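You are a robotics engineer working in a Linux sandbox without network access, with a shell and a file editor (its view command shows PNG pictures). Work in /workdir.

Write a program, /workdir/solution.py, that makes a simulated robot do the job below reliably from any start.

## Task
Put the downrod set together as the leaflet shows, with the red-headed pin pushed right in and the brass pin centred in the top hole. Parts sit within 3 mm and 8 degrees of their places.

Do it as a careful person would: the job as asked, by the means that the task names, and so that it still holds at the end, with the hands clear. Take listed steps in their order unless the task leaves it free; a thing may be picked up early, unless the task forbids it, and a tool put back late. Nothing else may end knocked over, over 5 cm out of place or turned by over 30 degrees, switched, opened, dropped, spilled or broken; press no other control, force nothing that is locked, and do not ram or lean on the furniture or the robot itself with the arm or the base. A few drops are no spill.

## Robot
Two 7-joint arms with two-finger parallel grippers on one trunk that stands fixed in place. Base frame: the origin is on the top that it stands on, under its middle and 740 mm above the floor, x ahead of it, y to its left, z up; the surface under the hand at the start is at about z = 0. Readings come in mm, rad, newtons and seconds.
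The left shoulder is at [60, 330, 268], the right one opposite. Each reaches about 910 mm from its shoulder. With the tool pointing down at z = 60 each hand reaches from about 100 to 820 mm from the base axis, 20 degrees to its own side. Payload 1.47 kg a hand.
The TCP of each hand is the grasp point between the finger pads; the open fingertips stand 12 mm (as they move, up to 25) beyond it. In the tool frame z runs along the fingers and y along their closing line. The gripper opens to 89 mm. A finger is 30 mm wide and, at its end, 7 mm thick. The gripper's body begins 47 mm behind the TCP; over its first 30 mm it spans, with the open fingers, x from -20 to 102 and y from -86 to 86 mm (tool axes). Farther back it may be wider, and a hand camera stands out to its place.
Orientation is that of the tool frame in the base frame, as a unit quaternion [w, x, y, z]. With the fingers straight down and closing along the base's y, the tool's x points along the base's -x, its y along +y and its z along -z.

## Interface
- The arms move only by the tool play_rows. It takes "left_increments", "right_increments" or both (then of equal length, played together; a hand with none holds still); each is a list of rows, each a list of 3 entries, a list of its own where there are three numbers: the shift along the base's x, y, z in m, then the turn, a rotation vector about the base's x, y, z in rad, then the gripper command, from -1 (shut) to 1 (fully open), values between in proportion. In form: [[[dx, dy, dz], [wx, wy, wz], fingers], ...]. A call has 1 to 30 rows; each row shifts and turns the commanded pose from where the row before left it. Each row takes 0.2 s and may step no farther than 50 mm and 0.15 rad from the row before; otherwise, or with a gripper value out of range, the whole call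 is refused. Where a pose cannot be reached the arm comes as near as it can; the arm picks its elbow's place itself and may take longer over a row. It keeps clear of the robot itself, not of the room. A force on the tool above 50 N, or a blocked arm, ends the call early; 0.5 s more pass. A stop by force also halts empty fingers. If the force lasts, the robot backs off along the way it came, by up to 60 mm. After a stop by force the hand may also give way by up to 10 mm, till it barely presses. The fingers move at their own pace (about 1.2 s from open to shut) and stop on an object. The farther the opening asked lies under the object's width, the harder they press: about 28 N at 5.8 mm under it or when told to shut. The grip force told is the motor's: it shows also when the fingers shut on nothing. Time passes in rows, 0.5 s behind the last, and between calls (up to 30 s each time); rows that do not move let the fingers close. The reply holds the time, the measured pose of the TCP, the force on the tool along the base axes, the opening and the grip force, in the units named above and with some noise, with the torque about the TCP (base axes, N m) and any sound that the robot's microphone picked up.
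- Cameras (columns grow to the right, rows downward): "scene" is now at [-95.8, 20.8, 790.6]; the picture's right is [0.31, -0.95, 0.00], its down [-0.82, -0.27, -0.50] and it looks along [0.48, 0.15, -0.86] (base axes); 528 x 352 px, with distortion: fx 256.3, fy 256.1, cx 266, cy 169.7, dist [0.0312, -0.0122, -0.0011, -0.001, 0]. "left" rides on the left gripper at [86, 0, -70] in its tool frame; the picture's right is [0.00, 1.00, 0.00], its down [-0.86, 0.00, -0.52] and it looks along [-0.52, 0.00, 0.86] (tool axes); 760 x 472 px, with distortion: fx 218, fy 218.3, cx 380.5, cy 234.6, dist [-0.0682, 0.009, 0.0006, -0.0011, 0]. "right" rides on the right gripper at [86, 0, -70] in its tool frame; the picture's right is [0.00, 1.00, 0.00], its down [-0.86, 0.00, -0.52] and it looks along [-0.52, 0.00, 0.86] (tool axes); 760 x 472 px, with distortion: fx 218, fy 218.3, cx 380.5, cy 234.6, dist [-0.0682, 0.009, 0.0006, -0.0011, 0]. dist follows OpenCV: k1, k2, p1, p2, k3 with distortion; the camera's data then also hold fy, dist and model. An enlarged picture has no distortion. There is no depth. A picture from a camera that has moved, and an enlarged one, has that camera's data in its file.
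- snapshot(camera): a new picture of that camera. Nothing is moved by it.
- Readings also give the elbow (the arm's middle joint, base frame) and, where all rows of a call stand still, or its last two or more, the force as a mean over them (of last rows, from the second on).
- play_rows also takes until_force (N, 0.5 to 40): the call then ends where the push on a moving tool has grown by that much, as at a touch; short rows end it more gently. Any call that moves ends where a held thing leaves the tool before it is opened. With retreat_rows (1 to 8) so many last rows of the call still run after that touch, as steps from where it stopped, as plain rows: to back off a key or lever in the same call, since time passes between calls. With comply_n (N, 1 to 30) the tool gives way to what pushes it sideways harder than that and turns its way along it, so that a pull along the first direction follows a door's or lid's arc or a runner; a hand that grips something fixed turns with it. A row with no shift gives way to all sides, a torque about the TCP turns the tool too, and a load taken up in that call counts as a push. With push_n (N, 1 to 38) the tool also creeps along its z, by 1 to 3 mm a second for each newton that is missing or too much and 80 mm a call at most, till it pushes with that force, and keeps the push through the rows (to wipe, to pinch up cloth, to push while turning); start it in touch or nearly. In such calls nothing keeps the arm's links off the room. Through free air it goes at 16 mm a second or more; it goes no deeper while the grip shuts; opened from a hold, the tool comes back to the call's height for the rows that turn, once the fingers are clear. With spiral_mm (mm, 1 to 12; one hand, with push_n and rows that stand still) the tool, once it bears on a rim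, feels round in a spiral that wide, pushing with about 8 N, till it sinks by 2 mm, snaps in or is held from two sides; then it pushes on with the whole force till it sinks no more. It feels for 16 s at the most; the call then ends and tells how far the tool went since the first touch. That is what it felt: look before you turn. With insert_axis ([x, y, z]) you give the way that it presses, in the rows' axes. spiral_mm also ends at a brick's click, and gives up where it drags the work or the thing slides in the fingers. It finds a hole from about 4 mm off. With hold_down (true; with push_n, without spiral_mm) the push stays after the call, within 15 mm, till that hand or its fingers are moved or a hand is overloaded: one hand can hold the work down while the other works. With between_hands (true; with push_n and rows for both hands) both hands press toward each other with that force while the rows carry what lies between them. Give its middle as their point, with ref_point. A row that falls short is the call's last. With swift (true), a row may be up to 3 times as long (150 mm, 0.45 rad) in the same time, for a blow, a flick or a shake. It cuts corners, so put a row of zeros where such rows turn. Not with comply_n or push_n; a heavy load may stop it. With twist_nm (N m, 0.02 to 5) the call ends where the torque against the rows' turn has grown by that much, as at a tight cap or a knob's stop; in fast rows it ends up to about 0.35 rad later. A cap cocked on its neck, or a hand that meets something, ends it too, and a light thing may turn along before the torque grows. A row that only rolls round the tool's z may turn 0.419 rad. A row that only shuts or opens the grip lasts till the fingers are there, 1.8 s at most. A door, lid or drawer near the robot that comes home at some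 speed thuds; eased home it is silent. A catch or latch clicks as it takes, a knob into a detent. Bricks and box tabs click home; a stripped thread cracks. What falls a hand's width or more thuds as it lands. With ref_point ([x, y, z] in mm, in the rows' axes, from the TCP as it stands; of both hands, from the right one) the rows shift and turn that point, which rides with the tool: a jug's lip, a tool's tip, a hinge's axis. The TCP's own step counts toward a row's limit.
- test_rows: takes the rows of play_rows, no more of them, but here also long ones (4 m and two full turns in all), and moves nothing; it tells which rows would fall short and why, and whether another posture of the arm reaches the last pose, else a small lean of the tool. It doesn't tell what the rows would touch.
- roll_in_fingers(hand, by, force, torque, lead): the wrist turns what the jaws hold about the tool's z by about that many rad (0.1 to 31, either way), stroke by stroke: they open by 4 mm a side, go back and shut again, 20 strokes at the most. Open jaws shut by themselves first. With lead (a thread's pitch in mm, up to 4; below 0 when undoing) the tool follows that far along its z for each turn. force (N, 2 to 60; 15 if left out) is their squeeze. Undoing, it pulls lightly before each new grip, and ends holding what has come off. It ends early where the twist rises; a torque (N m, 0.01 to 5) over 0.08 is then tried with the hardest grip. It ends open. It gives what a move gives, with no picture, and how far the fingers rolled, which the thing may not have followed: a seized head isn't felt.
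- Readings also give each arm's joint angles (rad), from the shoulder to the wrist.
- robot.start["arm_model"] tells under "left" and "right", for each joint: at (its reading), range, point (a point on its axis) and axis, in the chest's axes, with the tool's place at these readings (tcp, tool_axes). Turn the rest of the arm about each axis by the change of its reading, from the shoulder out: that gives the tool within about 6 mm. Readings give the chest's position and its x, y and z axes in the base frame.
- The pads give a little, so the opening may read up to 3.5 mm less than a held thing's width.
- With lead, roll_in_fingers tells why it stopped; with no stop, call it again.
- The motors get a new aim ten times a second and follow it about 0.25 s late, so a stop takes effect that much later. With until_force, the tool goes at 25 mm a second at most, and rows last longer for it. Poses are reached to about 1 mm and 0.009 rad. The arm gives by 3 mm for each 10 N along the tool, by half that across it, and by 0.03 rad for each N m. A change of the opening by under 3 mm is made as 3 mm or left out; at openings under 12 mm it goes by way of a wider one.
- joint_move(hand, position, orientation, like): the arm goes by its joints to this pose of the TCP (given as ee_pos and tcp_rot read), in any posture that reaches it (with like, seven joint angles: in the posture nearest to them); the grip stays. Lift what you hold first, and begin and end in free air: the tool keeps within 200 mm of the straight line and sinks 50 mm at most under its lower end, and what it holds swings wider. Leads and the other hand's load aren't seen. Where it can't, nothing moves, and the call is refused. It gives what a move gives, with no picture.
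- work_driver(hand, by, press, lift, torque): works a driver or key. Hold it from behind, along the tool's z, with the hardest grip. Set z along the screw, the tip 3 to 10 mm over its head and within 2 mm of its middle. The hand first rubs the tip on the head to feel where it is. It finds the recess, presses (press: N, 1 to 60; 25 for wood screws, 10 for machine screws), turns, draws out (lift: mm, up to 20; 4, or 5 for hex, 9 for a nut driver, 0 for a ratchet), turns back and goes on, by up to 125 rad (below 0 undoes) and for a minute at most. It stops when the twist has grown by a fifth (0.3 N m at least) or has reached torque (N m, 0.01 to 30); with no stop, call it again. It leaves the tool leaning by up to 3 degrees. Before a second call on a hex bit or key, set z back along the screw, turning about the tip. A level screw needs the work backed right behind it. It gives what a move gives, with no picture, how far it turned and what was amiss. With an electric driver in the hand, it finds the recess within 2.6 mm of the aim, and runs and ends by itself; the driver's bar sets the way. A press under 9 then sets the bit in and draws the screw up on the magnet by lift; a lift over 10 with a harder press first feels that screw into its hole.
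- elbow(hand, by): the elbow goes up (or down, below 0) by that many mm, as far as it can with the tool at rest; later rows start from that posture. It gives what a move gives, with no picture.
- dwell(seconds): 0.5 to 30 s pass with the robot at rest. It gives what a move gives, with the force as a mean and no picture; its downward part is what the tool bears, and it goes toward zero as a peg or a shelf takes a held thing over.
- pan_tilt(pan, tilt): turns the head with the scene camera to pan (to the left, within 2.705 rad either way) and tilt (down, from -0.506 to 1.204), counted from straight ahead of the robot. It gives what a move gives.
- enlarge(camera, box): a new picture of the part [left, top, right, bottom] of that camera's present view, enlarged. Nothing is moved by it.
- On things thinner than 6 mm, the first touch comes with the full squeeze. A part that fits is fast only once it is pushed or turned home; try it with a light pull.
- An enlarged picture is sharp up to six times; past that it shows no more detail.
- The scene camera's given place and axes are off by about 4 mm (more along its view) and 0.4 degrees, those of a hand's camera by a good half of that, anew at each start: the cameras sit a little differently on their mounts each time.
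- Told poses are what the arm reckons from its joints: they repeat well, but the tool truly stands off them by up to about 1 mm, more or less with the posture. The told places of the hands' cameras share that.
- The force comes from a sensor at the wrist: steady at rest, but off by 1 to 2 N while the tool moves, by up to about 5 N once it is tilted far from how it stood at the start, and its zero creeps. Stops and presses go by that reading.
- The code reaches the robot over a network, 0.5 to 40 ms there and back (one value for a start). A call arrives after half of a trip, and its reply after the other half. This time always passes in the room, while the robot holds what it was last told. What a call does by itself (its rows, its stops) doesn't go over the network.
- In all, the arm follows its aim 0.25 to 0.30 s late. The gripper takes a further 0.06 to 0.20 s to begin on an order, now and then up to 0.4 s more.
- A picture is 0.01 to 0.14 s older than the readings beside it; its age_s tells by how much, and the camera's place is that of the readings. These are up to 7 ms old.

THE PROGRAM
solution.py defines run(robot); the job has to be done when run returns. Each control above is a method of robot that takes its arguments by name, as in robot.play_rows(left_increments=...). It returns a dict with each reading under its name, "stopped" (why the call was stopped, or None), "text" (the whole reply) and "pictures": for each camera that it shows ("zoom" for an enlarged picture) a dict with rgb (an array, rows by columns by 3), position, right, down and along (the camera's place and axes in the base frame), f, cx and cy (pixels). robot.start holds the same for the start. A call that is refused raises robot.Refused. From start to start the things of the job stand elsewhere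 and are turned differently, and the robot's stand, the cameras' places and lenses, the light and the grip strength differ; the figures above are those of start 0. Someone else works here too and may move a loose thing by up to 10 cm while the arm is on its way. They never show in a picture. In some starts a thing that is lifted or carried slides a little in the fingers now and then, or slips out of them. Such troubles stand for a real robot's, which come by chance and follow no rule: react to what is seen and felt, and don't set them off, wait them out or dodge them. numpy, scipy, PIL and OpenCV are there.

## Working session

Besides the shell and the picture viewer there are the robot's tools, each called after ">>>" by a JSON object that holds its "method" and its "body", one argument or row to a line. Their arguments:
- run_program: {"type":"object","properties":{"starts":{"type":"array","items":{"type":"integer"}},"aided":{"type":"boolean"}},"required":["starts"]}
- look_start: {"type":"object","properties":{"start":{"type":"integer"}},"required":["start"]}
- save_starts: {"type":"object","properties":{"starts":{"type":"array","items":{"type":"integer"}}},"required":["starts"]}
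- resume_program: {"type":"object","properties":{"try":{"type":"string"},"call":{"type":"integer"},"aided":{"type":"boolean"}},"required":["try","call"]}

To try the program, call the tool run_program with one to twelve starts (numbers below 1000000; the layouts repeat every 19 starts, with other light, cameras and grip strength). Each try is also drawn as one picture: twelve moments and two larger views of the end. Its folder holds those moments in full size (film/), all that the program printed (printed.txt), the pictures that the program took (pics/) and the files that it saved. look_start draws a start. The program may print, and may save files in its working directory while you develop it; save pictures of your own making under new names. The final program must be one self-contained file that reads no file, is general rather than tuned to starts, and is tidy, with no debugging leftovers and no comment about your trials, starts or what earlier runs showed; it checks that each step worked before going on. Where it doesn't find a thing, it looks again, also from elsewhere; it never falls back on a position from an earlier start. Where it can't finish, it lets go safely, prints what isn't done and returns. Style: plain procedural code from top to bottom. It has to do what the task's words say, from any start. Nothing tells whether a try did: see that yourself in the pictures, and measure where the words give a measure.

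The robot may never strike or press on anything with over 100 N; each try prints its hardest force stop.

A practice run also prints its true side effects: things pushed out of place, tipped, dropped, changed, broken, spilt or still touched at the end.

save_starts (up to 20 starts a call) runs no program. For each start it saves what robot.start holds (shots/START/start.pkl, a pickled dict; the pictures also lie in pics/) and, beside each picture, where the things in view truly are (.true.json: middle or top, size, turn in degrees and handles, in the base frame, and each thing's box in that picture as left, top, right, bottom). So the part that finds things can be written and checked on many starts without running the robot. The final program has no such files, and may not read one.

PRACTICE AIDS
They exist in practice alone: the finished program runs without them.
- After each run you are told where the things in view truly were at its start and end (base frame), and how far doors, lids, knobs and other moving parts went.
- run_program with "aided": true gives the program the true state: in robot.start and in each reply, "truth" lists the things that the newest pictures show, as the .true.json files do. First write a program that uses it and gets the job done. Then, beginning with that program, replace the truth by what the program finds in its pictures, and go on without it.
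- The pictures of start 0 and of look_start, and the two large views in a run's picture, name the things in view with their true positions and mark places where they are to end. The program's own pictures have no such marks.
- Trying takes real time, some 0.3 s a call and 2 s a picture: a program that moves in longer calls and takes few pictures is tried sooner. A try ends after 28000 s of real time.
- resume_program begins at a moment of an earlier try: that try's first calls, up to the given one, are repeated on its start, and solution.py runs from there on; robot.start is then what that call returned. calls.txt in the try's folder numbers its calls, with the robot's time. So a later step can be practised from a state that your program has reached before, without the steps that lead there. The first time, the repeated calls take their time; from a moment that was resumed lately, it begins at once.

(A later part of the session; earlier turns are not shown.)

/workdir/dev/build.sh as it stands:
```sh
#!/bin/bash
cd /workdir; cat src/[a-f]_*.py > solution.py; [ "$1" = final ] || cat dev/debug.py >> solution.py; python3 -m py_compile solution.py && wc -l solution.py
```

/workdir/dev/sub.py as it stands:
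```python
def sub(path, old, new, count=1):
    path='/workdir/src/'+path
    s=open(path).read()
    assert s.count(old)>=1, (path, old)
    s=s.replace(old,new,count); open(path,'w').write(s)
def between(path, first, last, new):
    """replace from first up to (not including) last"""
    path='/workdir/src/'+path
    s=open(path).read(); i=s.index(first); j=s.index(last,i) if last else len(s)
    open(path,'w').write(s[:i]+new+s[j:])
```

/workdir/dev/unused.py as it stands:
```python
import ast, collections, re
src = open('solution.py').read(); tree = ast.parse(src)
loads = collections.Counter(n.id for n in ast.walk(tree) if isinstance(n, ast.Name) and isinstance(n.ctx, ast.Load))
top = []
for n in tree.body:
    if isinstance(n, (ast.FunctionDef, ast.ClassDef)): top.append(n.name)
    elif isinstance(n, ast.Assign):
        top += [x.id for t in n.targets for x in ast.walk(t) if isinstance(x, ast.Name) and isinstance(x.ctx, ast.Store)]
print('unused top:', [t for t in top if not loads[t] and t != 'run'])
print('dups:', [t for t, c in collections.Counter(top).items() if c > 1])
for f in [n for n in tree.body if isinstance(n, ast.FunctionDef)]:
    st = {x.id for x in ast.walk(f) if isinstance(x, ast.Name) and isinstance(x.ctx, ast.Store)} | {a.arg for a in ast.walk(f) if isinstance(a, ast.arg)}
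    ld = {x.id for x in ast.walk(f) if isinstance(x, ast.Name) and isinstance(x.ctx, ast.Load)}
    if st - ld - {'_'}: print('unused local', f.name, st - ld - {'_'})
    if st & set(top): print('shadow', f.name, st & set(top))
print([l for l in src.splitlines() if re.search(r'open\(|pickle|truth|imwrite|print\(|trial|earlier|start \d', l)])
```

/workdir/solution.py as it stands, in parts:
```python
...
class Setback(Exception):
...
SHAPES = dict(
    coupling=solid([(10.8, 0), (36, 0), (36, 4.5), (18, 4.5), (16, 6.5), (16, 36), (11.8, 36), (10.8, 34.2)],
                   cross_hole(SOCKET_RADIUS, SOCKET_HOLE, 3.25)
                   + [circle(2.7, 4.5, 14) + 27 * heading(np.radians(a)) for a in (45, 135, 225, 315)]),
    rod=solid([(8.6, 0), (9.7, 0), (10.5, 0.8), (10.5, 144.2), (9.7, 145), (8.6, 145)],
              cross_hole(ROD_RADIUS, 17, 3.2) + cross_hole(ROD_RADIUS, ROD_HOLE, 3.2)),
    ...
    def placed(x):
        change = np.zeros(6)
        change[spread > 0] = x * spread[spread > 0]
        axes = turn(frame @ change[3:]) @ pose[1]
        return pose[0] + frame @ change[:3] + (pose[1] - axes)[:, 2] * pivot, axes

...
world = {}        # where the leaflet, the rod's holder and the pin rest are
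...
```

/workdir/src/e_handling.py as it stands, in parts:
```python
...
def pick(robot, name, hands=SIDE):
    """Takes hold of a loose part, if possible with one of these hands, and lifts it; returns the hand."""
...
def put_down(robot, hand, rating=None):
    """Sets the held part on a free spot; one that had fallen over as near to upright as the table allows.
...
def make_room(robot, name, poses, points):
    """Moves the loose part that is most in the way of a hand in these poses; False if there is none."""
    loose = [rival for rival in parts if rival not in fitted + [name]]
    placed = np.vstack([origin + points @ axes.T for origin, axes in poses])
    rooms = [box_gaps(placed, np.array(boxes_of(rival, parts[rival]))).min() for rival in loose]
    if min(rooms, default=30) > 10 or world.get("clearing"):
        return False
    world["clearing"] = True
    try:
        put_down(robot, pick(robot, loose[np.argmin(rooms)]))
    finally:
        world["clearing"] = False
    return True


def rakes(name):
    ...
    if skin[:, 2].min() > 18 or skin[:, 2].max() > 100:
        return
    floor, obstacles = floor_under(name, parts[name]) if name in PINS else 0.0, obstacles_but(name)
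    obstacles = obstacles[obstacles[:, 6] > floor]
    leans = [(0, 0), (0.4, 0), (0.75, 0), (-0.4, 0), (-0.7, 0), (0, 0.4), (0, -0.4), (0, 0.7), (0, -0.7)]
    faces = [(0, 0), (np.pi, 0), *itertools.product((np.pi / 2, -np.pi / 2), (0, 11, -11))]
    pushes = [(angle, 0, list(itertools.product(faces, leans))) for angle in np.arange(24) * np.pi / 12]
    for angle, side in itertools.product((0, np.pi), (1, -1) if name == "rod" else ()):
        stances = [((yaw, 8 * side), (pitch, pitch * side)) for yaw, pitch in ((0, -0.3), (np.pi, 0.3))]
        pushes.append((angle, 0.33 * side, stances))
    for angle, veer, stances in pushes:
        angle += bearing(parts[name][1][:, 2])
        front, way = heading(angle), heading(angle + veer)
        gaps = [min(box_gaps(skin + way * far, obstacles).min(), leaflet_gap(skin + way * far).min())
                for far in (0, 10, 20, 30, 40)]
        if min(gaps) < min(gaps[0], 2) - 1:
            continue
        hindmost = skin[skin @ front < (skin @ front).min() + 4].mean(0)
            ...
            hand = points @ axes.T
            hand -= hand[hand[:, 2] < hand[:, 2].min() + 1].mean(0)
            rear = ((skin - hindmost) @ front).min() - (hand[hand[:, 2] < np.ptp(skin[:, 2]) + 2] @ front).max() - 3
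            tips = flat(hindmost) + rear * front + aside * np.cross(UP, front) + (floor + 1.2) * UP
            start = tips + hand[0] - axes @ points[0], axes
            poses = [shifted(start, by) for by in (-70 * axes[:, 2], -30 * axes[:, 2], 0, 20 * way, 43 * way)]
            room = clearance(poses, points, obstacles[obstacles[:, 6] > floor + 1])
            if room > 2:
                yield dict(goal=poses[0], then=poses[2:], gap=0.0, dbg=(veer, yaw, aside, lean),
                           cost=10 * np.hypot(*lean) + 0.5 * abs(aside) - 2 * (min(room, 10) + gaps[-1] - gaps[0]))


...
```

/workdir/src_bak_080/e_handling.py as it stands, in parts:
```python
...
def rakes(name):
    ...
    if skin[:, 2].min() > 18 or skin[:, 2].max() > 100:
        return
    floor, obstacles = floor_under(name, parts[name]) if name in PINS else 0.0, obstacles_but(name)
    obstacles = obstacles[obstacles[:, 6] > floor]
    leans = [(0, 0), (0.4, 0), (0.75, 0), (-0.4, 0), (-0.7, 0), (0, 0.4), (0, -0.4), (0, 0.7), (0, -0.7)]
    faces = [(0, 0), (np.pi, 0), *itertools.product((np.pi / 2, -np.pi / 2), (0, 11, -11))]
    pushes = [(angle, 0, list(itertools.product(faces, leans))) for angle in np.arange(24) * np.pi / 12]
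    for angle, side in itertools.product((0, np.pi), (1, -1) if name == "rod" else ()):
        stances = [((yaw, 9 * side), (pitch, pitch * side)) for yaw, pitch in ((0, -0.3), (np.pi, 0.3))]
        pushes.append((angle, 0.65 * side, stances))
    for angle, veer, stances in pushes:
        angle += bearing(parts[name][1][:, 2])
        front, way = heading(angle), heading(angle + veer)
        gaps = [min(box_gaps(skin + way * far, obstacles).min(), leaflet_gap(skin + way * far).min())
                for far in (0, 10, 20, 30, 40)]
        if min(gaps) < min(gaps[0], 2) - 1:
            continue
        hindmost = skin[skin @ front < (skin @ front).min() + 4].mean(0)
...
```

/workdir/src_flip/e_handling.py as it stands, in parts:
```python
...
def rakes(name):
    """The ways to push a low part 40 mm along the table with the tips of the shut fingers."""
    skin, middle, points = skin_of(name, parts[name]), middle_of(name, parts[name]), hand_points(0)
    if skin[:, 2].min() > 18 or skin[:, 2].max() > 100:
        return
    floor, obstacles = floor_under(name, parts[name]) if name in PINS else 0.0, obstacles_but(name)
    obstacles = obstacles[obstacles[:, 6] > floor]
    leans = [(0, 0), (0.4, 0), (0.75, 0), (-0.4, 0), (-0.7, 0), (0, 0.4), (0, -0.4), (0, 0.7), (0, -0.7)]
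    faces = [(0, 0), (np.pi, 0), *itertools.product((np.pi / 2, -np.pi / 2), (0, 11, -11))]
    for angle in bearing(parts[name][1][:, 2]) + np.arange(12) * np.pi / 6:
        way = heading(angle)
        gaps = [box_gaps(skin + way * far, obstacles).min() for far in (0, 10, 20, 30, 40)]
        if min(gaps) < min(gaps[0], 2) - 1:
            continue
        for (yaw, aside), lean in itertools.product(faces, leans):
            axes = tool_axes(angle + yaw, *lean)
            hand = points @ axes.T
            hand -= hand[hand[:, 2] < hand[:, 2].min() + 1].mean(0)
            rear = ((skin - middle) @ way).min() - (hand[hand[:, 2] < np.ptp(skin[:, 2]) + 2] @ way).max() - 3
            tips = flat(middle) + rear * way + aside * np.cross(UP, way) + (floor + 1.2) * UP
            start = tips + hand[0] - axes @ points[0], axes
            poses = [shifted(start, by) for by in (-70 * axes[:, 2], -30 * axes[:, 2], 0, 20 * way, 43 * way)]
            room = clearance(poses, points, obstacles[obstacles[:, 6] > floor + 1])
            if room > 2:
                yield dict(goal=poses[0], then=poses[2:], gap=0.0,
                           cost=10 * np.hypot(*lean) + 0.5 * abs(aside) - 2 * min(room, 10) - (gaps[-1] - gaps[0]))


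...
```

```bash
cd /workdir && grep -n "make_room\|put_down(" src/*.py && cat src/f_steps.py
```

```text
src/e_handling.py:320:        if hand and not make_room(robot, name, [grasp["pose"]], hand_points(grasp["gap"])):
src/e_handling.py:452:def put_down(robot, hand, rating=None):
src/e_handling.py:494:def make_room(robot, name, poses, points):
src/e_handling.py:503:        put_down(robot, pick(robot, loose[np.argmin(rooms)]))
src/e_handling.py:567:            put_down(robot, hand)
src/f_steps.py:73:    put_down(robot, placer, awkwardness)
src/f_steps.py:299:            put_down(robot, hand)
src/f_steps.py:300:        make_room(robot, name, best["poses"], best["points"])
src/f_steps.py:398:        put_down(robot, hand)
src/f_steps.py:425:                put_down(robot, hand)

# ---------------------------------------------------------------- the steps of the leaflet

def begin(robot):
    """Draws both arms in, finds the leaflet and then the parts."""
    for store in (now, aim, jaws, cameras, held, holds, way_out, parked, baulked, botched, barred,
                  parts, measured, lost, fitted, world):
        store.clear()
    now.update(robot.start)
    for hand in SIDE:
        aim[hand], jaws[hand] = pose_of(hand), 20.0
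        cameras[hand] = dict(lens=plain_view(robot.start["pictures"][hand]), known=False,
                             tilt=np.zeros(3), shift=np.zeros(3), mount=np.zeros(6))
    for hand, side in SIDE.items():
        origin, axes = aim[hand]
        untwist = turn(-UP * side * now[hand + "_joint angles"][6] / 3)
        move(robot, hand, (flat(origin) + 360 * UP, untwist @ axes))
        azimuth = bearing(origin - SHOULDER[hand])
        drawn_in = SHOULDER[hand] + 220 * heading(azimuth) + 360 * UP, tool_axes(azimuth + 1.4 * side)
        play(robot, hand, swing(hand, aim[hand], drawn_in))
    sightings = []
    for pan in (0.0, 0.45, -0.45):
        robot.pan_tilt(pan=pan, tilt=0.9)
        picture = robot.enlarge(camera="scene", box=[66, 30, 462, 294])["pictures"]["zoom"]
        sightings.append(find_leaflet(plain_view(picture)))
        world["leaflet"], score = max(sightings, key=lambda found: found[1])
        if score > 0.6:
            break
    if score < 0.45:
        del world["leaflet"]
        raise Setback("cannot find the leaflet")
    for hand in SIDE:
        park(robot, hand)


def tool_at(name, seat, hole, depth, side):
    """The tool's pose that holds a pin's tip this far past the middle of a hole, from one end and at one roll."""
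    way = side[0] * hole[1]
    tip = hole[0] + depth * way + UP * PIN_HOLES[name]["aim"]
    return tool_for(seat, tool_axes(bearing(way), 0, side[1]), tip, -way)


def lanes(name, seat, hole):
    """The ways in which a hand can bring a pin to a hole, with their poses, their room and their cost.

    Only loose parts may stand in them."""
    wall, home, points = PIN_HOLES[name]["wall"], PIN_HOLES[name]["home"], hand_points(23 if name == "red" else 16)
    fixed, loose = obstacles_but(*parts), obstacles_but(name, "coupling", "rod", *fitted)
    found = []
    for side in itertools.product((1, -1), PIN_HOLES[name]["rolls"]):
        poses = [tool_at(name, seat, hole, depth, side) for depth in (-wall - PIN_HOLES[name]["lead"], -wall, home)]
        if clearance(poses, points, fixed) > 4:
            room = clearance(poses, points, loose)
            for hand in SIDE:
                cost = strain(hand, poses[0]) + 10 * abs(side[1]) + 20 - np.clip(room, 0, 20) + 25 * (room < 4)
                found.append(dict(hand=hand, side=side, poses=poses, points=points, room=room, cost=cost))
    return [lane for lane in found if lane["cost"] < np.inf and reluctance(lane["hand"]) < 60]


def awkwardness(spot, angle):
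    """A cost for building the set at this spot with its holes at this bearing: how well the pins can get in."""
    total = 0.0
    for name, hole in PIN_HOLES.items():
        ways = lanes(name, hole["hold"], (spot + hole["height"] * UP, heading(angle)))
        best = sorted(min([lane["cost"] for lane in ways if lane["hand"] == hand], default=np.inf) for hand in SIDE)
        total += best[0] + 0.4 * min(best[1], 80)
    return total


def set_coupling(robot):
    """Stands the coupling where both hands have room to work, and checks the cameras on it."""
    placer = fetch(robot, "coupling")
    put_down(robot, placer, awkwardness)
    if "coupling" not in parts:
        raise Setback("the coupling does not stand upright yet")
    seen = calibrate(robot, placer)
    if not (seen and cameras[other(placer)]["known"]):
        seen |= calibrate(robot, other(placer))
    if not seen:
        raise Setback("neither hand can get round the coupling")
    if awkwardness(flat(parts["coupling"][0]), bearing(parts["coupling"][1][:, 0])) == np.inf:
        raise Setback("the coupling does not stand with its cross hole where the hands can get at it")
    measured.add("coupling")


def fit_rod(robot):
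    """Stands the rod in the socket with its lower hole in line with the socket's."""
    if "coupling" not in measured:
        set_coupling(robot)
    hand = fetch(robot, "rod")
    if "coupling" not in measured:
        raise Setback("the coupling has been moved")

    def seats():
        """The tool's poses with the rod's foot on the socket's floor, for either way round."""
        socket, rod = parts["coupling"], compose(aim[hand], held[hand][1])
        angle = bearing(socket[1][:, 0]) - bearing(rod[1][:, 0])
        foot = flat(socket[0]) + SOCKET_FLOOR * UP
        return [tool_for(held[hand][1], turn(UP * (angle + half)) @ aim[hand][1], foot, UP) for half in (0, np.pi)]

    entry = SOCKET_TOP - SOCKET_FLOOR
    if not any(go(robot, hand, shifted(seat, UP * (entry + 32)), then=[seat])
               for seat in sorted(seats(), key=lambda pose: strain(hand, pose))):
        raise Setback("the rod cannot be brought over the coupling")
    measure_load(robot, hand)
    feel(robot, hand, shifted(min(seats(), key=lambda pose: unlike(pose, aim[hand])), UP * (entry + 12)), force=4)
    view = look(robot, hand, parts["coupling"][0] + 35 * UP, 48)
    refit_coupling(view)
    measure_load(robot, hand, view)
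    seat = min(seats(), key=lambda pose: unlike(pose, aim[hand]))
    way_out[hand] = shifted(seat, UP * (entry + 25))
    try:
        lower(robot, hand, seat, entry, 0.5)
        let_go(robot, hand, 20)
    finally:
        if hand not in held:
            parts["rod"] = flat(parts["coupling"][0]) + SOCKET_FLOOR * UP, parts["coupling"][1]
            fitted.extend(["coupling", "rod"])
    back_off(robot, hand)


def check_rod(robot):
    try:
        hand = measure_set(robot, 0.0)
        refit_coupling(look(robot, hand, parts["coupling"][0] + 15 * UP, 44))
        askew = wrap(2 * (bearing(parts["rod"][1][:, 0]) - bearing(parts["coupling"][1][:, 0]))) / 2
        if abs(askew) > 0.06 or abs(parts["rod"][0][2] - SOCKET_FLOOR) > 1.8:
            raise Setback(f"the rod's holes are {np.degrees(askew):.0f} degrees off, or it is not down")
    except Setback:
        fitted.clear()
        raise


def lower(robot, hand, seat, entry, short):
    """Lowers the load straight to short mm over the seat; it enters its mate entry mm over it."""
    for aside in [(0, 0), (1.2, 0), (-1.2, 0), (0, 1.2), (0, -1.2)]:
        line = shifted(seat, np.append(aside, 0))
        feel(robot, hand, shifted(line, UP * (entry + 5)), force=4)
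        if feel(robot, hand, shifted(line, UP * (entry - 8)), force=4, step=1.5):
            feel(robot, hand, shifted(seat, UP * short), force=5)
            if aim[hand][0][2] < seat[0][2] + short + 3:
                return
        move(robot, hand, shifted(aim[hand], UP * (seat[0][2] + entry + 5 - aim[hand][0][2])), step=10)
    raise Setback(f"the {TITLES[held[hand][0]]} would not go down")


def rod_top():
    return flat(parts["rod"][0]) + (SOCKET_FLOOR + ROD_LENGTH) * UP


def refit_coupling(view):
    """Measures the coupling again; what is fitted in it goes with it."""
    before = parts["coupling"]
    pose, score = fit("coupling", [view], before, [4, 4, 0.3, 0, 0, 0.05], 8)
    if score < 0.6 * USUAL_SCORE["coupling"]:
        measured.discard("coupling")
        raise Setback("the coupling is not where it was left")
    for name in fitted:
        parts[name] = shifted(parts[name], flat(pose[0] - before[0]))
    parts["coupling"] = pose


def refit_rod(view, twist):
    """Measures the rod's upper end again; the rest of the set goes with it."""
    before = rod_top() - ROD_LENGTH * UP, parts["rod"][1]
    pose, score = fit("rod", [view], before, [4, 4, 0.5, 0.008, 0.008, twist], 10, pivot=ROD_LENGTH)
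    if score < 0.55 * USUAL_SCORE["rod"]:
        raise Setback("the rod is not where it was left")
    foot = pose[0] + ROD_LENGTH * (pose[1][:, 2] - UP)
    for name in fitted:
        parts[name] = shifted(parts[name], flat(foot - before[0]))
    parts["rod"] = foot, turn(UP * bearing(pose[1][:, 0]))


def measure_set(robot, facing):
    """Looks down on the set, the camera turned by facing from the line of the holes; returns the hand used."""
    yaw = bearing(parts["rod"][1][:, 0]) + facing
    options = []
    for hand, half, more in itertools.product(SIDE, (0, np.pi), (0, 0.45, -0.45)):
        goal = rod_top() + 48 * UP, tool_axes(yaw + half + more)
        cost = strain(hand, goal) + 3 * reluctance(hand) + 20 * abs(more) + 0.02 * min(unlike(goal, aim[hand]), 300)
        options.append(dict(cost=cost, hand=hand, goal=goal, then=[], gap=max(jaws[hand], 50.0)))
    option = first_reached(robot, options)
    if option is None:
        raise Setback("no hand can get over the set")
    refit_rod(look(robot, option["hand"], rod_top() - 15 * UP, 34), 0 if facing else 0.08)
    return option["hand"]


def thread(robot, name):
    """Slides a part down the rod as far as the hand can follow, and lets it go."""
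    hand = fetch(robot, name)
    distance = max(SHAPES[below]["radius"] for below in fitted) + SHAPES[name]["radius"] + 5

    def seated(axes):
        return tool_for(held[hand][1], axes, flat(rod_top()) + SEATS[name] * UP, UP)

    def tight(tool):
        """Whether the opened hand would meet the rod or the part that was fitted last."""
        points, (origin, axes) = hand_points(gap_of(hand) + 12), relative(parts[fitted[-1]], tool)
        return (clearance([tool], points, np.array(boxes_of("rod", parts["rod"]))) < 4
                or gap_to(SHAPES[fitted[-1]], origin + points @ axes.T).min() < 1)

    def gap_over(seat):
        """How far over its seat the part has to be let go."""
        return max([0.7] + [z + 2 for z in range(0, 90, 2) if tight(shifted(seat, UP * z))])

    options = []
    for yaw in np.arange(12) * np.pi / 6:
        axes = turn(UP * (yaw - yaw_of(aim[hand][1]))) @ aim[hand][1]
        beside = tool_for(held[hand][1], axes, rod_top() + 25 * UP - distance * heading(yaw), UP)
        lowest = shifted(seated(axes), UP * gap_over(seated(axes)))
        room = clearance([lowest], hand_points(gap_of(hand) + 12), obstacles_but(*fitted))
        options.append(dict(cost=strain(hand, lowest) + strain(hand, beside) - room if room > 2 else np.inf,
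                            hand=hand, goal=beside, then=[shifted(lowest, 100 * UP), lowest]))
    if first_reached(robot, options) is None:
        raise Setback(f"the {TITLES[name]} cannot be brought over the rod")
    refit_rod(look(robot, hand, rod_top() - 15 * UP, 34), 0)
    measure_load(robot, hand)
    seat, entry = seated(aim[hand][1]), rod_top()[2] - SEATS[name]
    way_out[hand] = shifted(seat, UP * (entry + 25))
    try:
        move(robot, hand, way_out[hand], step=20)
        lower(robot, hand, seat, entry - dict(cover=32).get(name, 0), gap_over(seat))
        let_go(robot, hand)
        way_out[hand] = flat(seat[0]) + UP * (rod_top()[2] + 48), seat[1]
    finally:
        if hand not in held:
            parts[name] = flat(rod_top()) + SEATS[name] * UP, LEVEL
            fitted.append(name)
    back_off(robot, hand)


def check_seat(robot, name):
    """Looks, from more sides if need be, whether a part is down on its seat."""
    for facing in (0.0, np.pi / 2, np.pi / 4):
        view = sighting(robot, measure_set(robot, facing), name, 12)
        pose, score = fit(name, [view], parts[name], [1, 1, 5, 0.03, 0.03, 0], 8)
        if score > 0.56 * USUAL_SCORE[name] and abs(pose[0][2] - SEATS[name]) < 2.5 and pose[1][2, 2] > np.cos(0.1):
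            return
    forget(name)
    raise Setback(f"the {TITLES[name]} is not on its seat")


def hole_of(name):
    """The middle and the direction of a pin's hole."""
    origin, axes = parts["coupling" if name == "red" else "rod"]
    return flat(origin) + PIN_HOLES[name]["height"] * UP, axes[:, 0]


def refit_hole(robot, hand, name, way):
    """Looks at a pin's hole and the held pin together, and measures the hole again; returns the view."""
    pin = compose(pose_of(hand), held[hand][1])
    ends = pin[0] + SHAPES[name]["height"] * pin[1][:, 2], hole_of(name)[0] + (PIN_HOLES[name]["wall"] + 6) * way
    view = look(robot, hand, np.mean(ends, 0), max(apart(*ends) / 2, 46 if name == "red" else 38))
    if name == "red":
        refit_coupling(view)
    else:
        refit_rod(view, 0)
    return view


def feed(robot, hand, name, way):
    """Feeds a pin in by short steps that give way to what pushes it aside; returns how deep its tip gets.

    The set stands loose, so a pin that is stuck shows by pushing it along."""
    home = PIN_HOLES[name]["home"] + (0.5 if name == "red" else 0.0)

    def depth():
        return (compose(pose_of(hand), held[hand][1])[0] - hole_of(name)[0]) @ way

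    free = steady_force(robot, hand, aim[hand])
    push, stalls = np.zeros(3), 0
    for _ in range(20):
        before = depth()
        for _ in range(3):
            aside = push - way * (way @ push)
            aside[2] -= np.clip(aside[2], 0, 0.6)
            aside *= np.linalg.norm(aside) > 0.45
            ahead = 0.0 if way @ push < -0.7 and aside.any() else np.clip(home - depth(), 0, 1.6)
            push = steady_force(robot, hand, shifted(aim[hand], ahead * way + np.clip(0.3 * aside, -0.6, 0.6))) - free
        refit_hole(robot, hand, name, way)
        stalls = stalls + 1 if depth() < before + 1.5 else 0
        if depth() > home - 0.7 or stalls >= (2 if depth() > home - 4 else 3):
            break
    return depth()


def fit_pin(robot, name):
    """Slides a pin into its hole, at least so far that it stays there."""
    wall, home = PIN_HOLES[name]["wall"], PIN_HOLES[name]["home"]
    ways = [lane for lane in lanes(name, PIN_HOLES[name]["hold"], hole_of(name)) if lane["hand"] not in baulked]
    if not ways:
        baulked.clear()
        raise Setback(f"no hand can bring the {TITLES[name]} to its hole")
    best = min(ways, key=lambda lane: lane["cost"])
    if best["room"] < 4:
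        for hand in list(held):
            put_down(robot, hand)
        make_room(robot, name, best["poses"], best["points"])
        raise Setback(f"a part stood in the way of the {TITLES[name]}")
    hand = fetch(robot, name, {lane["hand"] for lane in ways if lane["room"] >= 4})
    option = first_reached(robot, [dict(lane, goal=shifted(lane["poses"][0], 50 * UP * (name == "red")),
                                        then=lane["poses"])
                                   for lane in lanes(name, held[hand][1], hole_of(name))
                                   if lane["hand"] == hand and lane["room"] > 2
                                   and clearance(lane["poses"], lane["points"], obstacles_but()) > 0.2])
    if option is None:
        baulked.add(hand)
        raise Setback(f"the {hand} hand cannot bring the {TITLES[name]} to its hole")
    way, way_out[hand] = option["side"][0] * hole_of(name)[1], aim[hand]
    if not feel(robot, hand, option["poses"][0], force=4):
        raise Setback(f"something stands in the way of the {TITLES[name]}")
    way_out[hand] = aim[hand]

    def tool(depth):
        return tool_at(name, held[hand][1], hole_of(name), depth, option["side"])

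    for depth in (-wall - 8, -wall - 3):
        measure_load(robot, hand, refit_hole(robot, hand, name, way))
        move(robot, hand, tool(depth), step=8)
    try:
        if feed(robot, hand, name, way) < (-5 if name == "red" else 12):
            move(robot, hand, shifted(aim[hand], way * (way @ (tool(-wall - 8)[0] - aim[hand][0]))), step=2)
            refit_hole(robot, hand, name, way)
            raise Setback(f"the {TITLES[name]} would not go through its hole")
        let_go(robot, hand, 10)
        way_out[hand] = shifted(aim[hand], -22 * way)
    finally:
        if hand not in held:
            parts[name] = hole_of(name)[0] + home * way, axes_along(-way)
            fitted.append(name)
    back_off(robot, hand)
    baulked.clear()


def pin_offset(robot, name):
    """The hand that looked, how far a pin in its hole has yet to go, and the direction of its tip."""
    for facing in (np.pi / 2, np.pi / 2 + 0.6):
        hand = measure_set(robot, facing)
        view = look(robot, hand, hole_of(name)[0], 58 if name == "red" else 42)
        if name == "red":
            refit_coupling(view)
            view["screens"]["coupling"] = parts["coupling"]
        (middle, axis), home = hole_of(name), PIN_HOLES[name]["home"]
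        way = -axis * np.sign(axis @ parts[name][1][:, 2])
        frame = axes_along(-way)
        pose, score = max((fit(name, [view], (middle + (home - short) * way, frame), [0.3, 0.3, 2, 0.02, 0.04, 0], 1,
                               frame, pivot=home) for short in range(-6, 34, 3)),
                          key=lambda result: result[1])
        if score > 0.65 * USUAL_SCORE[name]:
            parts[name] = pose
            return hand, home - (pose[0] - middle) @ way, way
    forget(name)
    raise Setback(f"the {TITLES[name]} is not in its hole")


def check_pin(robot, name):
    """Measures how deep a pin is in, and pushes it with the edge of the shut fingers until it is right."""
    for _ in range(4):
        hand, short, way = pin_offset(robot, name)
        if short < 1.0 if name == "red" else abs(short) < 1.2:
            return
        middle, home = hole_of(name)[0], PIN_HOLES[name]["home"]
        way = way * np.sign(short)
        end = middle - way * (SHAPES[name]["height"] - home - (1.0 if name == "red" else 0.0))
        options = []
        for half, roll in itertools.product((0, np.pi), (0.0, 0.6, -0.6)):
            axes = tool_axes(bearing(way) + half, 0, roll)
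            pushed = end - 15 * way - axes @ [0, 3.5, fingertip(0) - 6], axes
            if clearance([pushed], hand_points(0), obstacles_but(name)) > 1:
                options.append(dict(cost=strain(hand, pushed) + 10 * abs(roll), hand=hand, gap=0.0,
                                    goal=shifted(pushed, -way * (abs(short) + 9)), then=[pushed]))
        option = first_reached(robot, options)
        if option is None:
            break
        way_out[hand] = aim[hand]
        feel(robot, hand, option["then"][0], force=6, step=1.5)
        back_off(robot, hand)
    raise Setback(f"the {TITLES[name]} is still {abs(short):.1f} mm from its place")


def retreat(robot):
    """Backs off after a setback, opening empty fingers first."""
    for hand in list(way_out):
        grip(robot, hand, jaws[hand])
        back_off(robot, hand)


def recover(robot, keep):
    """Backs off, looks round and finds what is lost. What is held is put down unless it is to be kept."""
    retreat(robot)
    for hand in set(SIDE) - parked:
        if go(robot, hand, (flat(aim[hand][0]) + UP * max(aim[hand][0][2], 280), aim[hand][1])):
            scan(robot, hand)
    search(robot, set(lost))
    for hand in [] if keep else list(held):
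        put_down(robot, hand)


def do_step(robot, name):
    if name == "coupling":
        search(robot, [*TITLES, "rest"])
        set_coupling(robot)
    elif name == "rod":
        if name not in fitted:
            fit_rod(robot)
        check_rod(robot)
    elif name in PINS:
        if name not in fitted:
            fit_pin(robot, name)
        check_pin(robot, name)
    else:
        if name not in fitted:
            thread(robot, name)
        check_seat(robot, name)


def finish(robot):
    """Lets go safely of whatever is still held and takes both hands away."""
    for attempt in range(3):
        try:
            retreat(robot)
            for hand in list(held) if attempt == 0 else []:
                put_down(robot, hand)
            for hand in list(held):
                feel(robot, hand, (flat(aim[hand][0]), aim[hand][1]))
                way_out[hand] = shifted(aim[hand], 60 * UP)
                let_go(robot, hand)
                back_off(robot, hand)
            for hand in SIDE:
                park(robot, hand)
            return
        except (Setback, robot.Refused) as setback:
            print(setback)


def run(robot):
    to_do, failures = list(TITLES), 0
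    try:
        begin(robot)
    except (Setback, robot.Refused) as setback:
        print(f"Nothing is done: {setback}")
        return
    while to_do and failures < 9:
        try:
            if failures:
                recover(robot, keep=failures % 3 != 2)
            do_step(robot, to_do[0])
            to_do, failures = to_do[1:], 0
        except (Setback, robot.Refused) as setback:
            print(f"{TITLES[to_do[0]]}: {setback}")
            failures += 4 if str(setback).startswith("cannot find") else 1
    finish(robot)
    print("Not done: " + ", ".join(TITLES[name] for name in to_do) if to_do else "The downrod set is together.")
```

```bash
cd /workdir && PYTHONPATH=dev:$PYTHONPATH python3 - <<'E'
from sub import *
sub('e_handling.py', """((yaw, 8 * side), (pitch, pitch * side))""", """((yaw, 9 * side), (pitch, pitch * side))""")
sub('e_handling.py', "pushes.append((angle, 0.33 * side, stances))", "pushes.append((angle, 0.65 * side, stances))")
sub('e_handling.py', "- 2 * (min(room, 10) + gaps[-1] - gaps[0]))", "- 2 * min(room, 10) - (gaps[-1] - gaps[0]))")
sub('e_handling.py', "gap=0.0, dbg=(veer, yaw, aside, lean),", "gap=0.0,")
sub('e_handling.py', """    world["clearing"] = True
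    try:
        put_down(robot, pick(robot, loose[np.argmin(rooms)]))
""", """    rival = loose[np.argmin(rooms)]
    low = placed[placed[:, 2] < SHAPES[rival]["height"] + 15, :2]

    def still_in_the_way(spot, _):
        return 100 * (np.linalg.norm(low - spot[:2], axis=1) < SHAPES[rival]["radius"] + 20).any()

    world["clearing"] = True
    try:
        put_down(robot, pick(robot, rival), still_in_the_way)
""")
E
dev/build.sh final; python3 dev/unused.py; awk 'length>120' solution.py; diff <(cat src_bak_078/[a-f]_*.py) solution.py
```

```text
2186 solution.py
unused top: []
dups: []
['            print(setback)', '        print(f"Nothing is done: {setback}")', '            print(f"{TITLES[to_do[0]]}: {setback}")', '    print("Not done: " + ", ".join(TITLES[name] for name in to_do) if to_do else "The downrod set is together.")']
219c219
< # The leaflet is a sloping board; this is how dark its print is, coarsely.
---
> # The leaflet is a sloping board with thin lines round its panels; this is how dark its print is, coarsely.
220a221
> LEAFLET_FOOT, LEAFLET_MARGIN, LEAFLET_PANEL = 5.0, 7.3, 81.0
436c437
<     return np.stack([v * np.cos(LEAFLET_SLOPE), u, v * np.sin(LEAFLET_SLOPE)], -1)
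---
>     return np.stack([v * np.cos(LEAFLET_SLOPE), u, v * np.sin(LEAFLET_SLOPE) + LEAFLET_FOOT], -1)
460a462,486
> def refit_leaflet(view):
>     """Measures the leaflet's place again if enough of its lower edge shows.
> 
>     Each mark is a dark point and two pale ones: before and on the edge, or on and beside a line."""
>     edge = [[(u, -3), (u, 3), (u, 4)] for u in range(-200, 201, 8)]
>     level = [[(u, LEAFLET_MARGIN + v) for v in (0, -4, 4)] for u in range(-200, 201, 8)]
>     rising = [[(LEAFLET_PANEL * k + u, v) for u in (0, -4, 4)] for k in np.arange(-2.5, 3) for v in range(12, 100, 10)]
>     marks, (origin, axes) = leaflet_face(*np.moveaxis(edge + level + rising, -1, 0)), world["leaflet"]
>     placed = origin + marks[:, 0] @ axes.T
>     shown = in_picture(view, project(view, placed), 20) & (np.linalg.norm(placed - view["eye"], axis=1) < 560)
>     if shown[:len(edge)].sum() < 18:
>         return
>     pivot = marks[:len(edge)][shown[:len(edge)], 0].mean(0)
>     points, pose = marks[shown].reshape(-1, 3) - pivot, (origin + axes @ pivot, axes)
>     grey = np.log(cv2.GaussianBlur(view["rgb"].mean(2).astype(np.float32), (0, 0), 0.6) + 12)
>     for deep, along, twist in ((16, 0, 5), (0, 14, 0), (1, 1, 1)):
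>         changes = block((-deep, deep), (-along, along), (-twist, twist), gap=0.5)
>         poses = [compose(pose, (flat(change), turn(UP * change / 250))) for change in changes]
>         seen = sample(grey, project(view, np.array([at + points @ turned.T for at, turned in poses])))
>         scores = np.clip((np.minimum(seen[:, 1::3], seen[:, 2::3]) - seen[:, ::3]) / 0.08, 0, 1).mean(1)
>         pose = poses[np.argmax(scores - 0.003 * np.linalg.norm(changes, axis=1))]
>     if scores.max() > 0.7:
>         world["leaflet"] = compose(pose, (-pivot, LEVEL))
> 
> 
467a494,500
> def blot_leaflet(mask, view, low):
>     """Clears from a picture's mask the leaflet, from so far up its face."""
>     origin, axes = world["leaflet"]
>     corners = leaflet_face(*block((-LEAFLET_WIDTH / 2, LEAFLET_WIDTH / 2), (low, LEAFLET_FACE), gap=60).T)
>     blot(mask, view, origin + np.vstack([corners, corners * [1, 1, 0]]) @ axes.T, 6)
> 
> 
469c502
<     """A mask of the picture without the leaflet, the robot's feet and what is far away."""
---
>     """A mask of the picture without the leaflet's print, the robot's feet and what is far away."""
475,476c508
<     corners = leaflet_face(*block((-LEAFLET_WIDTH / 2, LEAFLET_WIDTH / 2), (0, LEAFLET_FACE), gap=60).T)
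<     blot(mask, view, origin + np.vstack([corners, corners * [1, 1, 0]]) @ axes.T, 6)
---
>     blot_leaflet(mask, view, 18)
626a659
>     blot_leaflet(busy, view, -6)
774c807
<     return LEAFLET_DEPTH - (points - world["leaflet"][0]) @ world["leaflet"][1][:, 0]
---
>     return LEAFLET_DEPTH + 8 - (points - world["leaflet"][0]) @ world["leaflet"][1][:, 0]
780c813
<     board = np.maximum.reduce([high * np.cos(LEAFLET_SLOPE) - deep * np.sin(LEAFLET_SLOPE), -deep,
---
>     board = np.maximum.reduce([(high - LEAFLET_FOOT) * np.cos(LEAFLET_SLOPE) - deep * np.sin(LEAFLET_SLOPE), -deep,
782c815
<     return np.minimum(board - 12, wall_gap(points) - 48)
---
>     return np.minimum(board - np.clip(0.06 * high, 1, 10), wall_gap(points) - 48)
1127a1161
>     refit_leaflet(view)
1341c1375
<     sideways = [(0, 22), (0, 11)] + ([] if axis[2] < -0.98 else [(0.35, 11), (-0.35, 11)])
---
>     sideways = [(0, 22), (0, 11)] + ([] if axis[2] < -0.98 else [(roll, 11) for roll in (0.2, -0.2, 0.35, -0.35)])
1622a1657,1662
>     rival = loose[np.argmin(rooms)]
>     low = placed[placed[:, 2] < SHAPES[rival]["height"] + 15, :2]
> 
>     def still_in_the_way(spot, _):
>         return 100 * (np.linalg.norm(low - spot[:2], axis=1) < SHAPES[rival]["radius"] + 20).any()
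> 
1625c1665
<         put_down(robot, pick(robot, loose[np.argmin(rooms)]))
---
>         put_down(robot, pick(robot, rival), still_in_the_way)
1632,1633c1672,1675
<     """The ways to push a low part 40 mm along the table with the tips of the shut fingers."""
<     skin, middle, points = skin_of(name, parts[name]), middle_of(name, parts[name]), hand_points(0)
---
>     """The ways to push a low part 40 mm along the table, by its hindmost point, with the tips of the shut fingers.
> 
>     The rod's end also follows an edge of the fingers that bears on it halfway up and veers to one side."""
>     skin, points = skin_of(name, parts[name]), hand_points(0)
1640,1642c1682,1690
<     for angle in bearing(parts[name][1][:, 2]) + np.arange(12) * np.pi / 6:
<         way = heading(angle)
<         gaps = [box_gaps(skin + way * far, obstacles).min() for far in (0, 10, 20, 30, 40)]
---
>     pushes = [(angle, 0, list(itertools.product(faces, leans))) for angle in np.arange(24) * np.pi / 12]
>     for angle, side in itertools.product((0, np.pi), (1, -1) if name == "rod" else ()):
>         stances = [((yaw, 9 * side), (pitch, pitch * side)) for yaw, pitch in ((0, -0.3), (np.pi, 0.3))]
>         pushes.append((angle, 0.65 * side, stances))
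>     for angle, veer, stances in pushes:
>         angle += bearing(parts[name][1][:, 2])
>         front, way = heading(angle), heading(angle + veer)
>         gaps = [min(box_gaps(skin + way * far, obstacles).min(), leaflet_gap(skin + way * far).min())
>                 for far in (0, 10, 20, 30, 40)]
1645c1693,1694
<         for (yaw, aside), lean in itertools.product(faces, leans):
---
>         hindmost = skin[skin @ front < (skin @ front).min() + 4].mean(0)
>         for (yaw, aside), lean in stances:
1649,1650c1698,1699
<             rear = ((skin - middle) @ way).min() - (hand[hand[:, 2] < np.ptp(skin[:, 2]) + 2] @ way).max() - 3
<             tips = flat(middle) + rear * way + aside * np.cross(UP, way) + (floor + 1.2) * UP
---
>             rear = ((skin - hindmost) @ front).min() - (hand[hand[:, 2] < np.ptp(skin[:, 2]) + 2] @ front).max() - 3
>             tips = flat(hindmost) + rear * front + aside * np.cross(UP, front) + (floor + 1.2) * UP
```

```bash
cd /workdir && cp solution.py dev/final_084.py && rm -rf src_bak_084 && cp -r src src_bak_084
```

```text
(no output)
```

>>> {"method": "run_program", "body": {
  "starts": [390,391,392,393,394,395,396,397,398,399]
}}

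```text
start 390: the program ran to its end; ended at 515 s after 347 calls; force stops 0; side effects: none; picture: runs/084_start390/film.png
truly, at the start (base frame, mm): motor coupling middle [272.0, 62.0, 18.0], turned -144.0 degrees; short downrod middle [370.0, 255.0, 73.0], turned -60.0 degrees; red-headed pin middle [355.0, 8.0, 5.0], turned 95.0 degrees; coupling cover middle [401.0, -132.0, 23.0], turned 48.0 degrees; trim ring middle [118.0, 198.0, 6.0], turned 38.0 degrees; ceiling cup middle [213.0, -337.0, 23.0], turned -82.0 degrees; hanger ball middle [384.0, -278.0, 15.0], turned 34.0 degrees; brass pin middle [261.0, -54.0, 3.0], turned -43.0 degrees; downrod leaflet middle [581.0, -36.0, 133.0], turned -86.0 degrees
truly, at the end (base frame, mm): motor coupling middle [269.0, 108.0, 18.0], turned -119.0 degrees; short downrod middle [269.0, 108.0, 78.0], turned -120.0 degrees; red-headed pin middle [272.0, 113.0, 22.0], turned 62.0 degrees; coupling cover middle [269.0, 108.0, 29.0], turned 73.0 degrees; trim ring middle [269.0, 108.0, 58.0], turned 50.0 degrees; ceiling cup middle [268.0, 109.0, 86.0], turned 97.0 degrees; hanger ball middle [269.0, 108.0, 81.0], turned 77.0 degrees; brass pin middle [269.0, 108.0, 133.0], turned 61.0 degrees
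The downrod set is together.

start 391: the program ran to its end; ended at 493 s after 352 calls; force stops 0; side effects: none; picture: runs/084_start391/film.png
truly, at the start (base frame, mm): motor coupling middle [137.0, -241.0, 18.0], turned 30.0 degrees; short downrod middle [152.0, 88.0, 73.0], turned -15.0 degrees; red-headed pin middle [211.0, -294.0, 5.0], turned -128.0 degrees; coupling cover middle [195.0, -91.0, 23.0], turned -93.0 degrees; trim ring middle [288.0, 4.0, 6.0], turned -46.0 degrees; ceiling cup middle [517.0, -367.0, 23.0], turned 84.0 degrees; hanger ball middle [466.0, -169.0, 15.0], turned -73.0 degrees; brass pin middle [395.0, -121.0, 3.0], turned 17.0 degrees; downrod leaflet middle [526.0, 68.0, 133.0], turned -44.0 degrees
truly, at the end (base frame, mm): motor coupling middle [290.0, -151.0, 18.0], turned 47.0 degrees; short downrod middle [290.0, -151.0, 78.0], turned -133.0 degrees; red-headed pin middle [287.0, -155.0, 22.0], turned -132.0 degrees; coupling cover middle [290.0, -151.0, 29.0], turned -64.0 degrees; trim ring middle [291.0, -151.0, 58.0], turned -105.0 degrees; ceiling cup middle [291.0, -151.0, 86.0], turned 70.0 degrees; hanger ball middle [290.0, -151.0, 81.0], turned 3.0 degrees; brass pin middle [290.0, -151.0, 133.0], turned 47.0 degrees; downrod leaflet middle [526.0, 68.0, 133.0], turned -44.0 degrees
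The downrod set is together.

start 392: the program ran to its end; ended at 596 s after 403 calls; force stops 0; side effects: none; picture: runs/084_start392/film.png
truly, at the start (base frame, mm): motor coupling middle [412.0, 195.0, 18.0], turned -180.0 degrees; short downrod middle [370.0, 455.0, 73.0], turned -60.0 degrees; red-headed pin middle [80.0, 72.0, 5.0], turned 62.0 degrees; coupling cover middle [169.0, 128.0, 23.0], turned 176.0 degrees; trim ring middle [247.0, 284.0, 6.0], turned 112.0 degrees; ceiling cup middle [288.0, -125.0, 23.0], turned -161.0 degrees; hanger ball middle [347.0, 285.0, 15.0], turned -172.0 degrees; brass pin middle [367.0, 124.0, 3.0], turned -122.0 degrees; downrod leaflet middle [602.0, 229.0, 133.0], turned -94.0 degrees
truly, at the end (base frame, mm): motor coupling middle [380.0, -12.0, 18.0], turned 90.0 degrees; short downrod middle [380.0, -12.0, 78.0], turned -91.0 degrees; red-headed pin middle [380.0, -18.0, 22.0], turned -91.0 degrees; coupling cover middle [381.0, -12.0, 29.0], turned 137.0 degrees; trim ring middle [380.0, -13.0, 58.0], turned 72.0 degrees; ceiling cup middle [381.0, -12.0, 86.0], turned -176.0 degrees; hanger ball middle [381.0, -13.0, 81.0], turned 143.0 degrees; brass pin middle [380.0, -12.0, 133.0], turned -92.0 degrees
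coupling: the coupling was not where it was expected
The downrod set is together.

start 393: the program ran to its end; ended at 533 s after 361 calls; force stops 0; side effects: none; picture: runs/084_start393/film.png
truly, at the start (base frame, mm): motor coupling middle [353.0, -120.0, 18.0], turned -72.0 degrees; short downrod middle [370.0, 155.0, 73.0], turned -60.0 degrees; red-headed pin middle [188.0, -163.0, 5.0], turned 27.0 degrees; coupling cover middle [283.0, 61.0, 23.0], turned -179.0 degrees; trim ring middle [138.0, 82.0, 6.0], turned 71.0 degrees; ceiling cup middle [222.0, -397.0, 23.0], turned -82.0 degrees; hanger ball middle [233.0, -89.0, 15.0], turned 157.0 degrees; brass pin middle [429.0, -201.0, 3.0], turned 5.0 degrees; downrod leaflet middle [598.0, -75.0, 133.0], turned -84.0 degrees
truly, at the end (base frame, mm): motor coupling middle [371.0, -64.0, 18.0], turned -90.0 degrees; short downrod middle [371.0, -64.0, 78.0], turned -91.0 degrees; coupling cover middle [371.0, -64.0, 29.0], turned 165.0 degrees; trim ring middle [371.0, -64.0, 58.0], turned 79.0 degrees; ceiling cup middle [372.0, -64.0, 86.0], turned -113.0 degrees; hanger ball middle [371.0, -64.0, 81.0], turned 128.0 degrees; brass pin middle [371.0, -63.0, 133.0], turned 89.0 degrees
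trim ring: the trim ring slipped out of the fingers
The downrod set is together.

start 394: the program ran to its end; ended at 649 s after 431 calls; force stops 0; side effects: none; picture: runs/084_start394/film.png
truly, at the start (base frame, mm): motor coupling middle [362.0, 53.0, 18.0], turned -4.0 degrees; short downrod middle [320.0, 455.0, 73.0], turned -60.0 degrees; red-headed pin middle [212.0, 76.0, 16.0], turned -90.0 degrees; coupling cover middle [207.0, 336.0, 23.0], turned -14.0 degrees; trim ring middle [250.0, 203.0, 6.0], turned -165.0 degrees; ceiling cup middle [118.0, 205.0, 23.0], turned -2.0 degrees; hanger ball middle [105.0, 61.0, 15.0], turned -130.0 degrees; brass pin middle [356.0, 189.0, 3.0], turned 53.0 degrees; downrod leaflet middle [554.0, 242.0, 133.0], turned -82.0 degrees
truly, at the end (base frame, mm): motor coupling middle [240.0, -109.0, 18.0], turned -76.0 degrees; short downrod middle [240.0, -109.0, 78.0], turned -75.0 degrees; red-headed pin middle [242.0, -114.0, 22.0], turned -75.0 degrees; coupling cover middle [240.0, -109.0, 29.0], turned -75.0 degrees; trim ring middle [240.0, -109.0, 58.0], turned 165.0 degrees; ceiling cup middle [240.0, -109.0, 86.0], turned 89.0 degrees; hanger ball middle [240.0, -109.0, 81.0], turned -85.0 degrees; brass pin middle [240.0, -109.0, 133.0], turned -75.0 degrees; downrod leaflet middle [554.0, 242.0, 133.0], turned -82.0 degrees
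coupling: the coupling slipped out of the fingers
coupling: the coupling was not where it was expected
brass pin: the brass pin slipped out of the fingers
The downrod set is together.

start 395: the program ran to its end; ended at 760 s after 462 calls; force stops 0; side effects: none; picture: runs/084_start395/film.png
truly, at the start (base frame, mm): motor coupling middle [367.0, 138.0, 18.0], turned -14.0 degrees; short downrod middle [320.0, 405.0, 73.0], turned -60.0 degrees; red-headed pin middle [203.0, -74.0, 5.0], turned -59.0 degrees; coupling cover middle [190.0, 187.0, 23.0], turned -55.0 degrees; trim ring middle [86.0, 153.0, 6.0], turned -11.0 degrees; ceiling cup middle [93.0, -118.0, 23.0], turned 94.0 degrees; hanger ball middle [383.0, -8.0, 15.0], turned 18.0 degrees; brass pin middle [274.0, 128.0, 3.0], turned -62.0 degrees; downrod leaflet middle [579.0, 168.0, 133.0], turned -92.0 degrees
truly, at the end (base frame, mm): motor coupling middle [307.0, -139.0, 18.0], turned -60.0 degrees; short downrod middle [307.0, -138.0, 78.0], turned 120.0 degrees; red-headed pin middle [310.0, -143.0, 22.0], turned -61.0 degrees; coupling cover middle [307.0, -139.0, 29.0], turned -72.0 degrees; trim ring middle [307.0, -138.0, 58.0], turned 47.0 degrees; ceiling cup middle [307.0, -139.0, 86.0], turned 62.0 degrees; hanger ball middle [307.0, -138.0, 81.0], turned 32.0 degrees; brass pin middle [307.0, -138.0, 133.0], turned -61.0 degrees
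rod: the rod slipped out of the fingers
trim ring: the trim ring slipped out of the fingers
ceiling cup: the ceiling cup slipped out of the fingers
The downrod set is together.

start 396: the program ran to its end; ended at 486 s after 323 calls; force stops 0; side effects: none; picture: runs/084_start396/film.png
truly, at the start (base frame, mm): motor coupling middle [382.0, 180.0, 18.0], turned 32.0 degrees; short downrod middle [320.0, 405.0, 73.0], turned -60.0 degrees; red-headed pin middle [208.0, 95.0, 5.0], turned 8.0 degrees; trim ring middle [75.0, 192.0, 6.0], turned 88.0 degrees; ceiling cup middle [332.0, -98.0, 23.0], turned -153.0 degrees; hanger ball middle [142.0, -26.0, 15.0], turned -99.0 degrees; downrod leaflet middle [585.0, 65.0, 133.0], turned -94.0 degrees
truly, at the end (base frame, mm): motor coupling middle [349.0, 129.0, 18.0], turned 76.0 degrees; short downrod middle [349.0, 128.0, 78.0], turned -105.0 degrees; red-headed pin middle [350.0, 134.0, 22.0], turned 75.0 degrees; coupling cover middle [349.0, 128.0, 29.0], turned 66.0 degrees; trim ring middle [349.0, 129.0, 58.0], turned 136.0 degrees; ceiling cup middle [349.0, 128.0, 86.0], turned -79.0 degrees; hanger ball middle [349.0, 129.0, 81.0], turned -54.0 degrees; brass pin middle [348.0, 128.0, 133.0], turned -105.0 degrees
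The downrod set is together.

start 397: the program ran to its end; ended at 609 s after 383 calls; force stops 0; side effects: none; picture: runs/084_start397/film.png
truly, at the start (base frame, mm): motor coupling middle [191.0, 104.0, 18.0], turned 108.0 degrees; short downrod middle [370.0, 355.0, 73.0], turned -60.0 degrees; red-headed pin middle [172.0, -18.0, 5.0], turned 27.0 degrees; coupling cover middle [217.0, 219.0, 23.0], turned 30.0 degrees; trim ring middle [345.0, 209.0, 6.0], turned -10.0 degrees; ceiling cup middle [219.0, -118.0, 23.0], turned 66.0 degrees; hanger ball middle [424.0, 114.0, 15.0], turned -2.0 degrees; brass pin middle [333.0, 136.0, 3.0], turned -95.0 degrees; downrod leaflet middle [593.0, 36.0, 133.0], turned -98.0 degrees
truly, at the end (base frame, mm): motor coupling middle [199.0, 78.0, 18.0], turned 30.0 degrees; short downrod middle [199.0, 78.0, 78.0], turned -151.0 degrees; coupling cover middle [199.0, 78.0, 29.0], turned -30.0 degrees; trim ring middle [199.0, 78.0, 58.0], turned -74.0 degrees; ceiling cup middle [200.0, 78.0, 86.0], turned 126.0 degrees; hanger ball middle [199.0, 78.0, 81.0], turned -92.0 degrees; brass pin middle [198.0, 78.0, 133.0], turned -151.0 degrees
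ceiling cup: the ceiling cup slipped out of the fingers
The downrod set is together.

start 398: the program ran to its end; ended at 501 s after 337 calls; force stops 0; side effects: none; picture: runs/084_start398/film.png
truly, at the start (base frame, mm): motor coupling middle [323.0, -20.0, 18.0], turned 124.0 degrees; short downrod middle [370.0, 255.0, 73.0], turned -60.0 degrees; red-headed pin middle [158.0, -212.0, 5.0], turned 130.0 degrees; coupling cover middle [145.0, 72.0, 23.0], turned 5.0 degrees; trim ring middle [416.0, 322.0, 6.0], turned -20.0 degrees; ceiling cup middle [370.0, -281.0, 23.0], turned 81.0 degrees; hanger ball middle [252.0, 73.0, 15.0], turned 74.0 degrees; brass pin middle [332.0, -117.0, 6.0], turned -94.0 degrees; downrod leaflet middle [608.0, 120.0, 133.0], turned -98.0 degrees
truly, at the end (base frame, mm): motor coupling middle [381.0, 121.0, 18.0], turned -134.0 degrees; short downrod middle [381.0, 121.0, 78.0], turned -135.0 degrees; coupling cover middle [381.0, 121.0, 29.0], turned 47.0 degrees; trim ring middle [381.0, 121.0, 58.0], turned -77.0 degrees; ceiling cup middle [382.0, 121.0, 86.0], turned -159.0 degrees; hanger ball middle [381.0, 121.0, 81.0], turned 89.0 degrees; brass pin middle [381.0, 121.0, 133.0], turned 45.0 degrees
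The downrod set is together.

start 399: the program ran to its end; ended at 513 s after 342 calls; force stops 0; side effects: none; picture: runs/084_start399/film.png
truly, at the start (base frame, mm): motor coupling middle [408.0, 221.0, 18.0], turned -171.0 degrees; short downrod middle [370.0, 405.0, 73.0], turned -60.0 degrees; red-headed pin middle [428.0, 70.0, 5.0], turned -121.0 degrees; coupling cover middle [204.0, 430.0, 23.0], turned 135.0 degrees; trim ring middle [300.0, 315.0, 6.0], turned 62.0 degrees; ceiling cup middle [410.0, -83.0, 23.0], turned -43.0 degrees; hanger ball middle [190.0, 142.0, 15.0], turned -90.0 degrees; brass pin middle [302.0, 55.0, 6.0], turned -131.0 degrees; downrod leaflet middle [613.0, 196.0, 133.0], turned -93.0 degrees
truly, at the end (base frame, mm): motor coupling middle [242.0, -163.0, 18.0], turned 120.0 degrees; short downrod middle [241.0, -163.0, 78.0], turned -60.0 degrees; red-headed pin middle [239.0, -158.0, 22.0], turned 119.0 degrees; coupling cover middle [241.0, -162.0, 29.0], turned 17.0 degrees; trim ring middle [241.0, -162.0, 58.0], turned 2.0 degrees; ceiling cup middle [242.0, -162.0, 86.0], turned -88.0 degrees; hanger ball middle [242.0, -163.0, 81.0], turned -90.0 degrees; brass pin middle [242.0, -162.0, 133.0], turned -60.0 degrees
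The downrod set is together.
```

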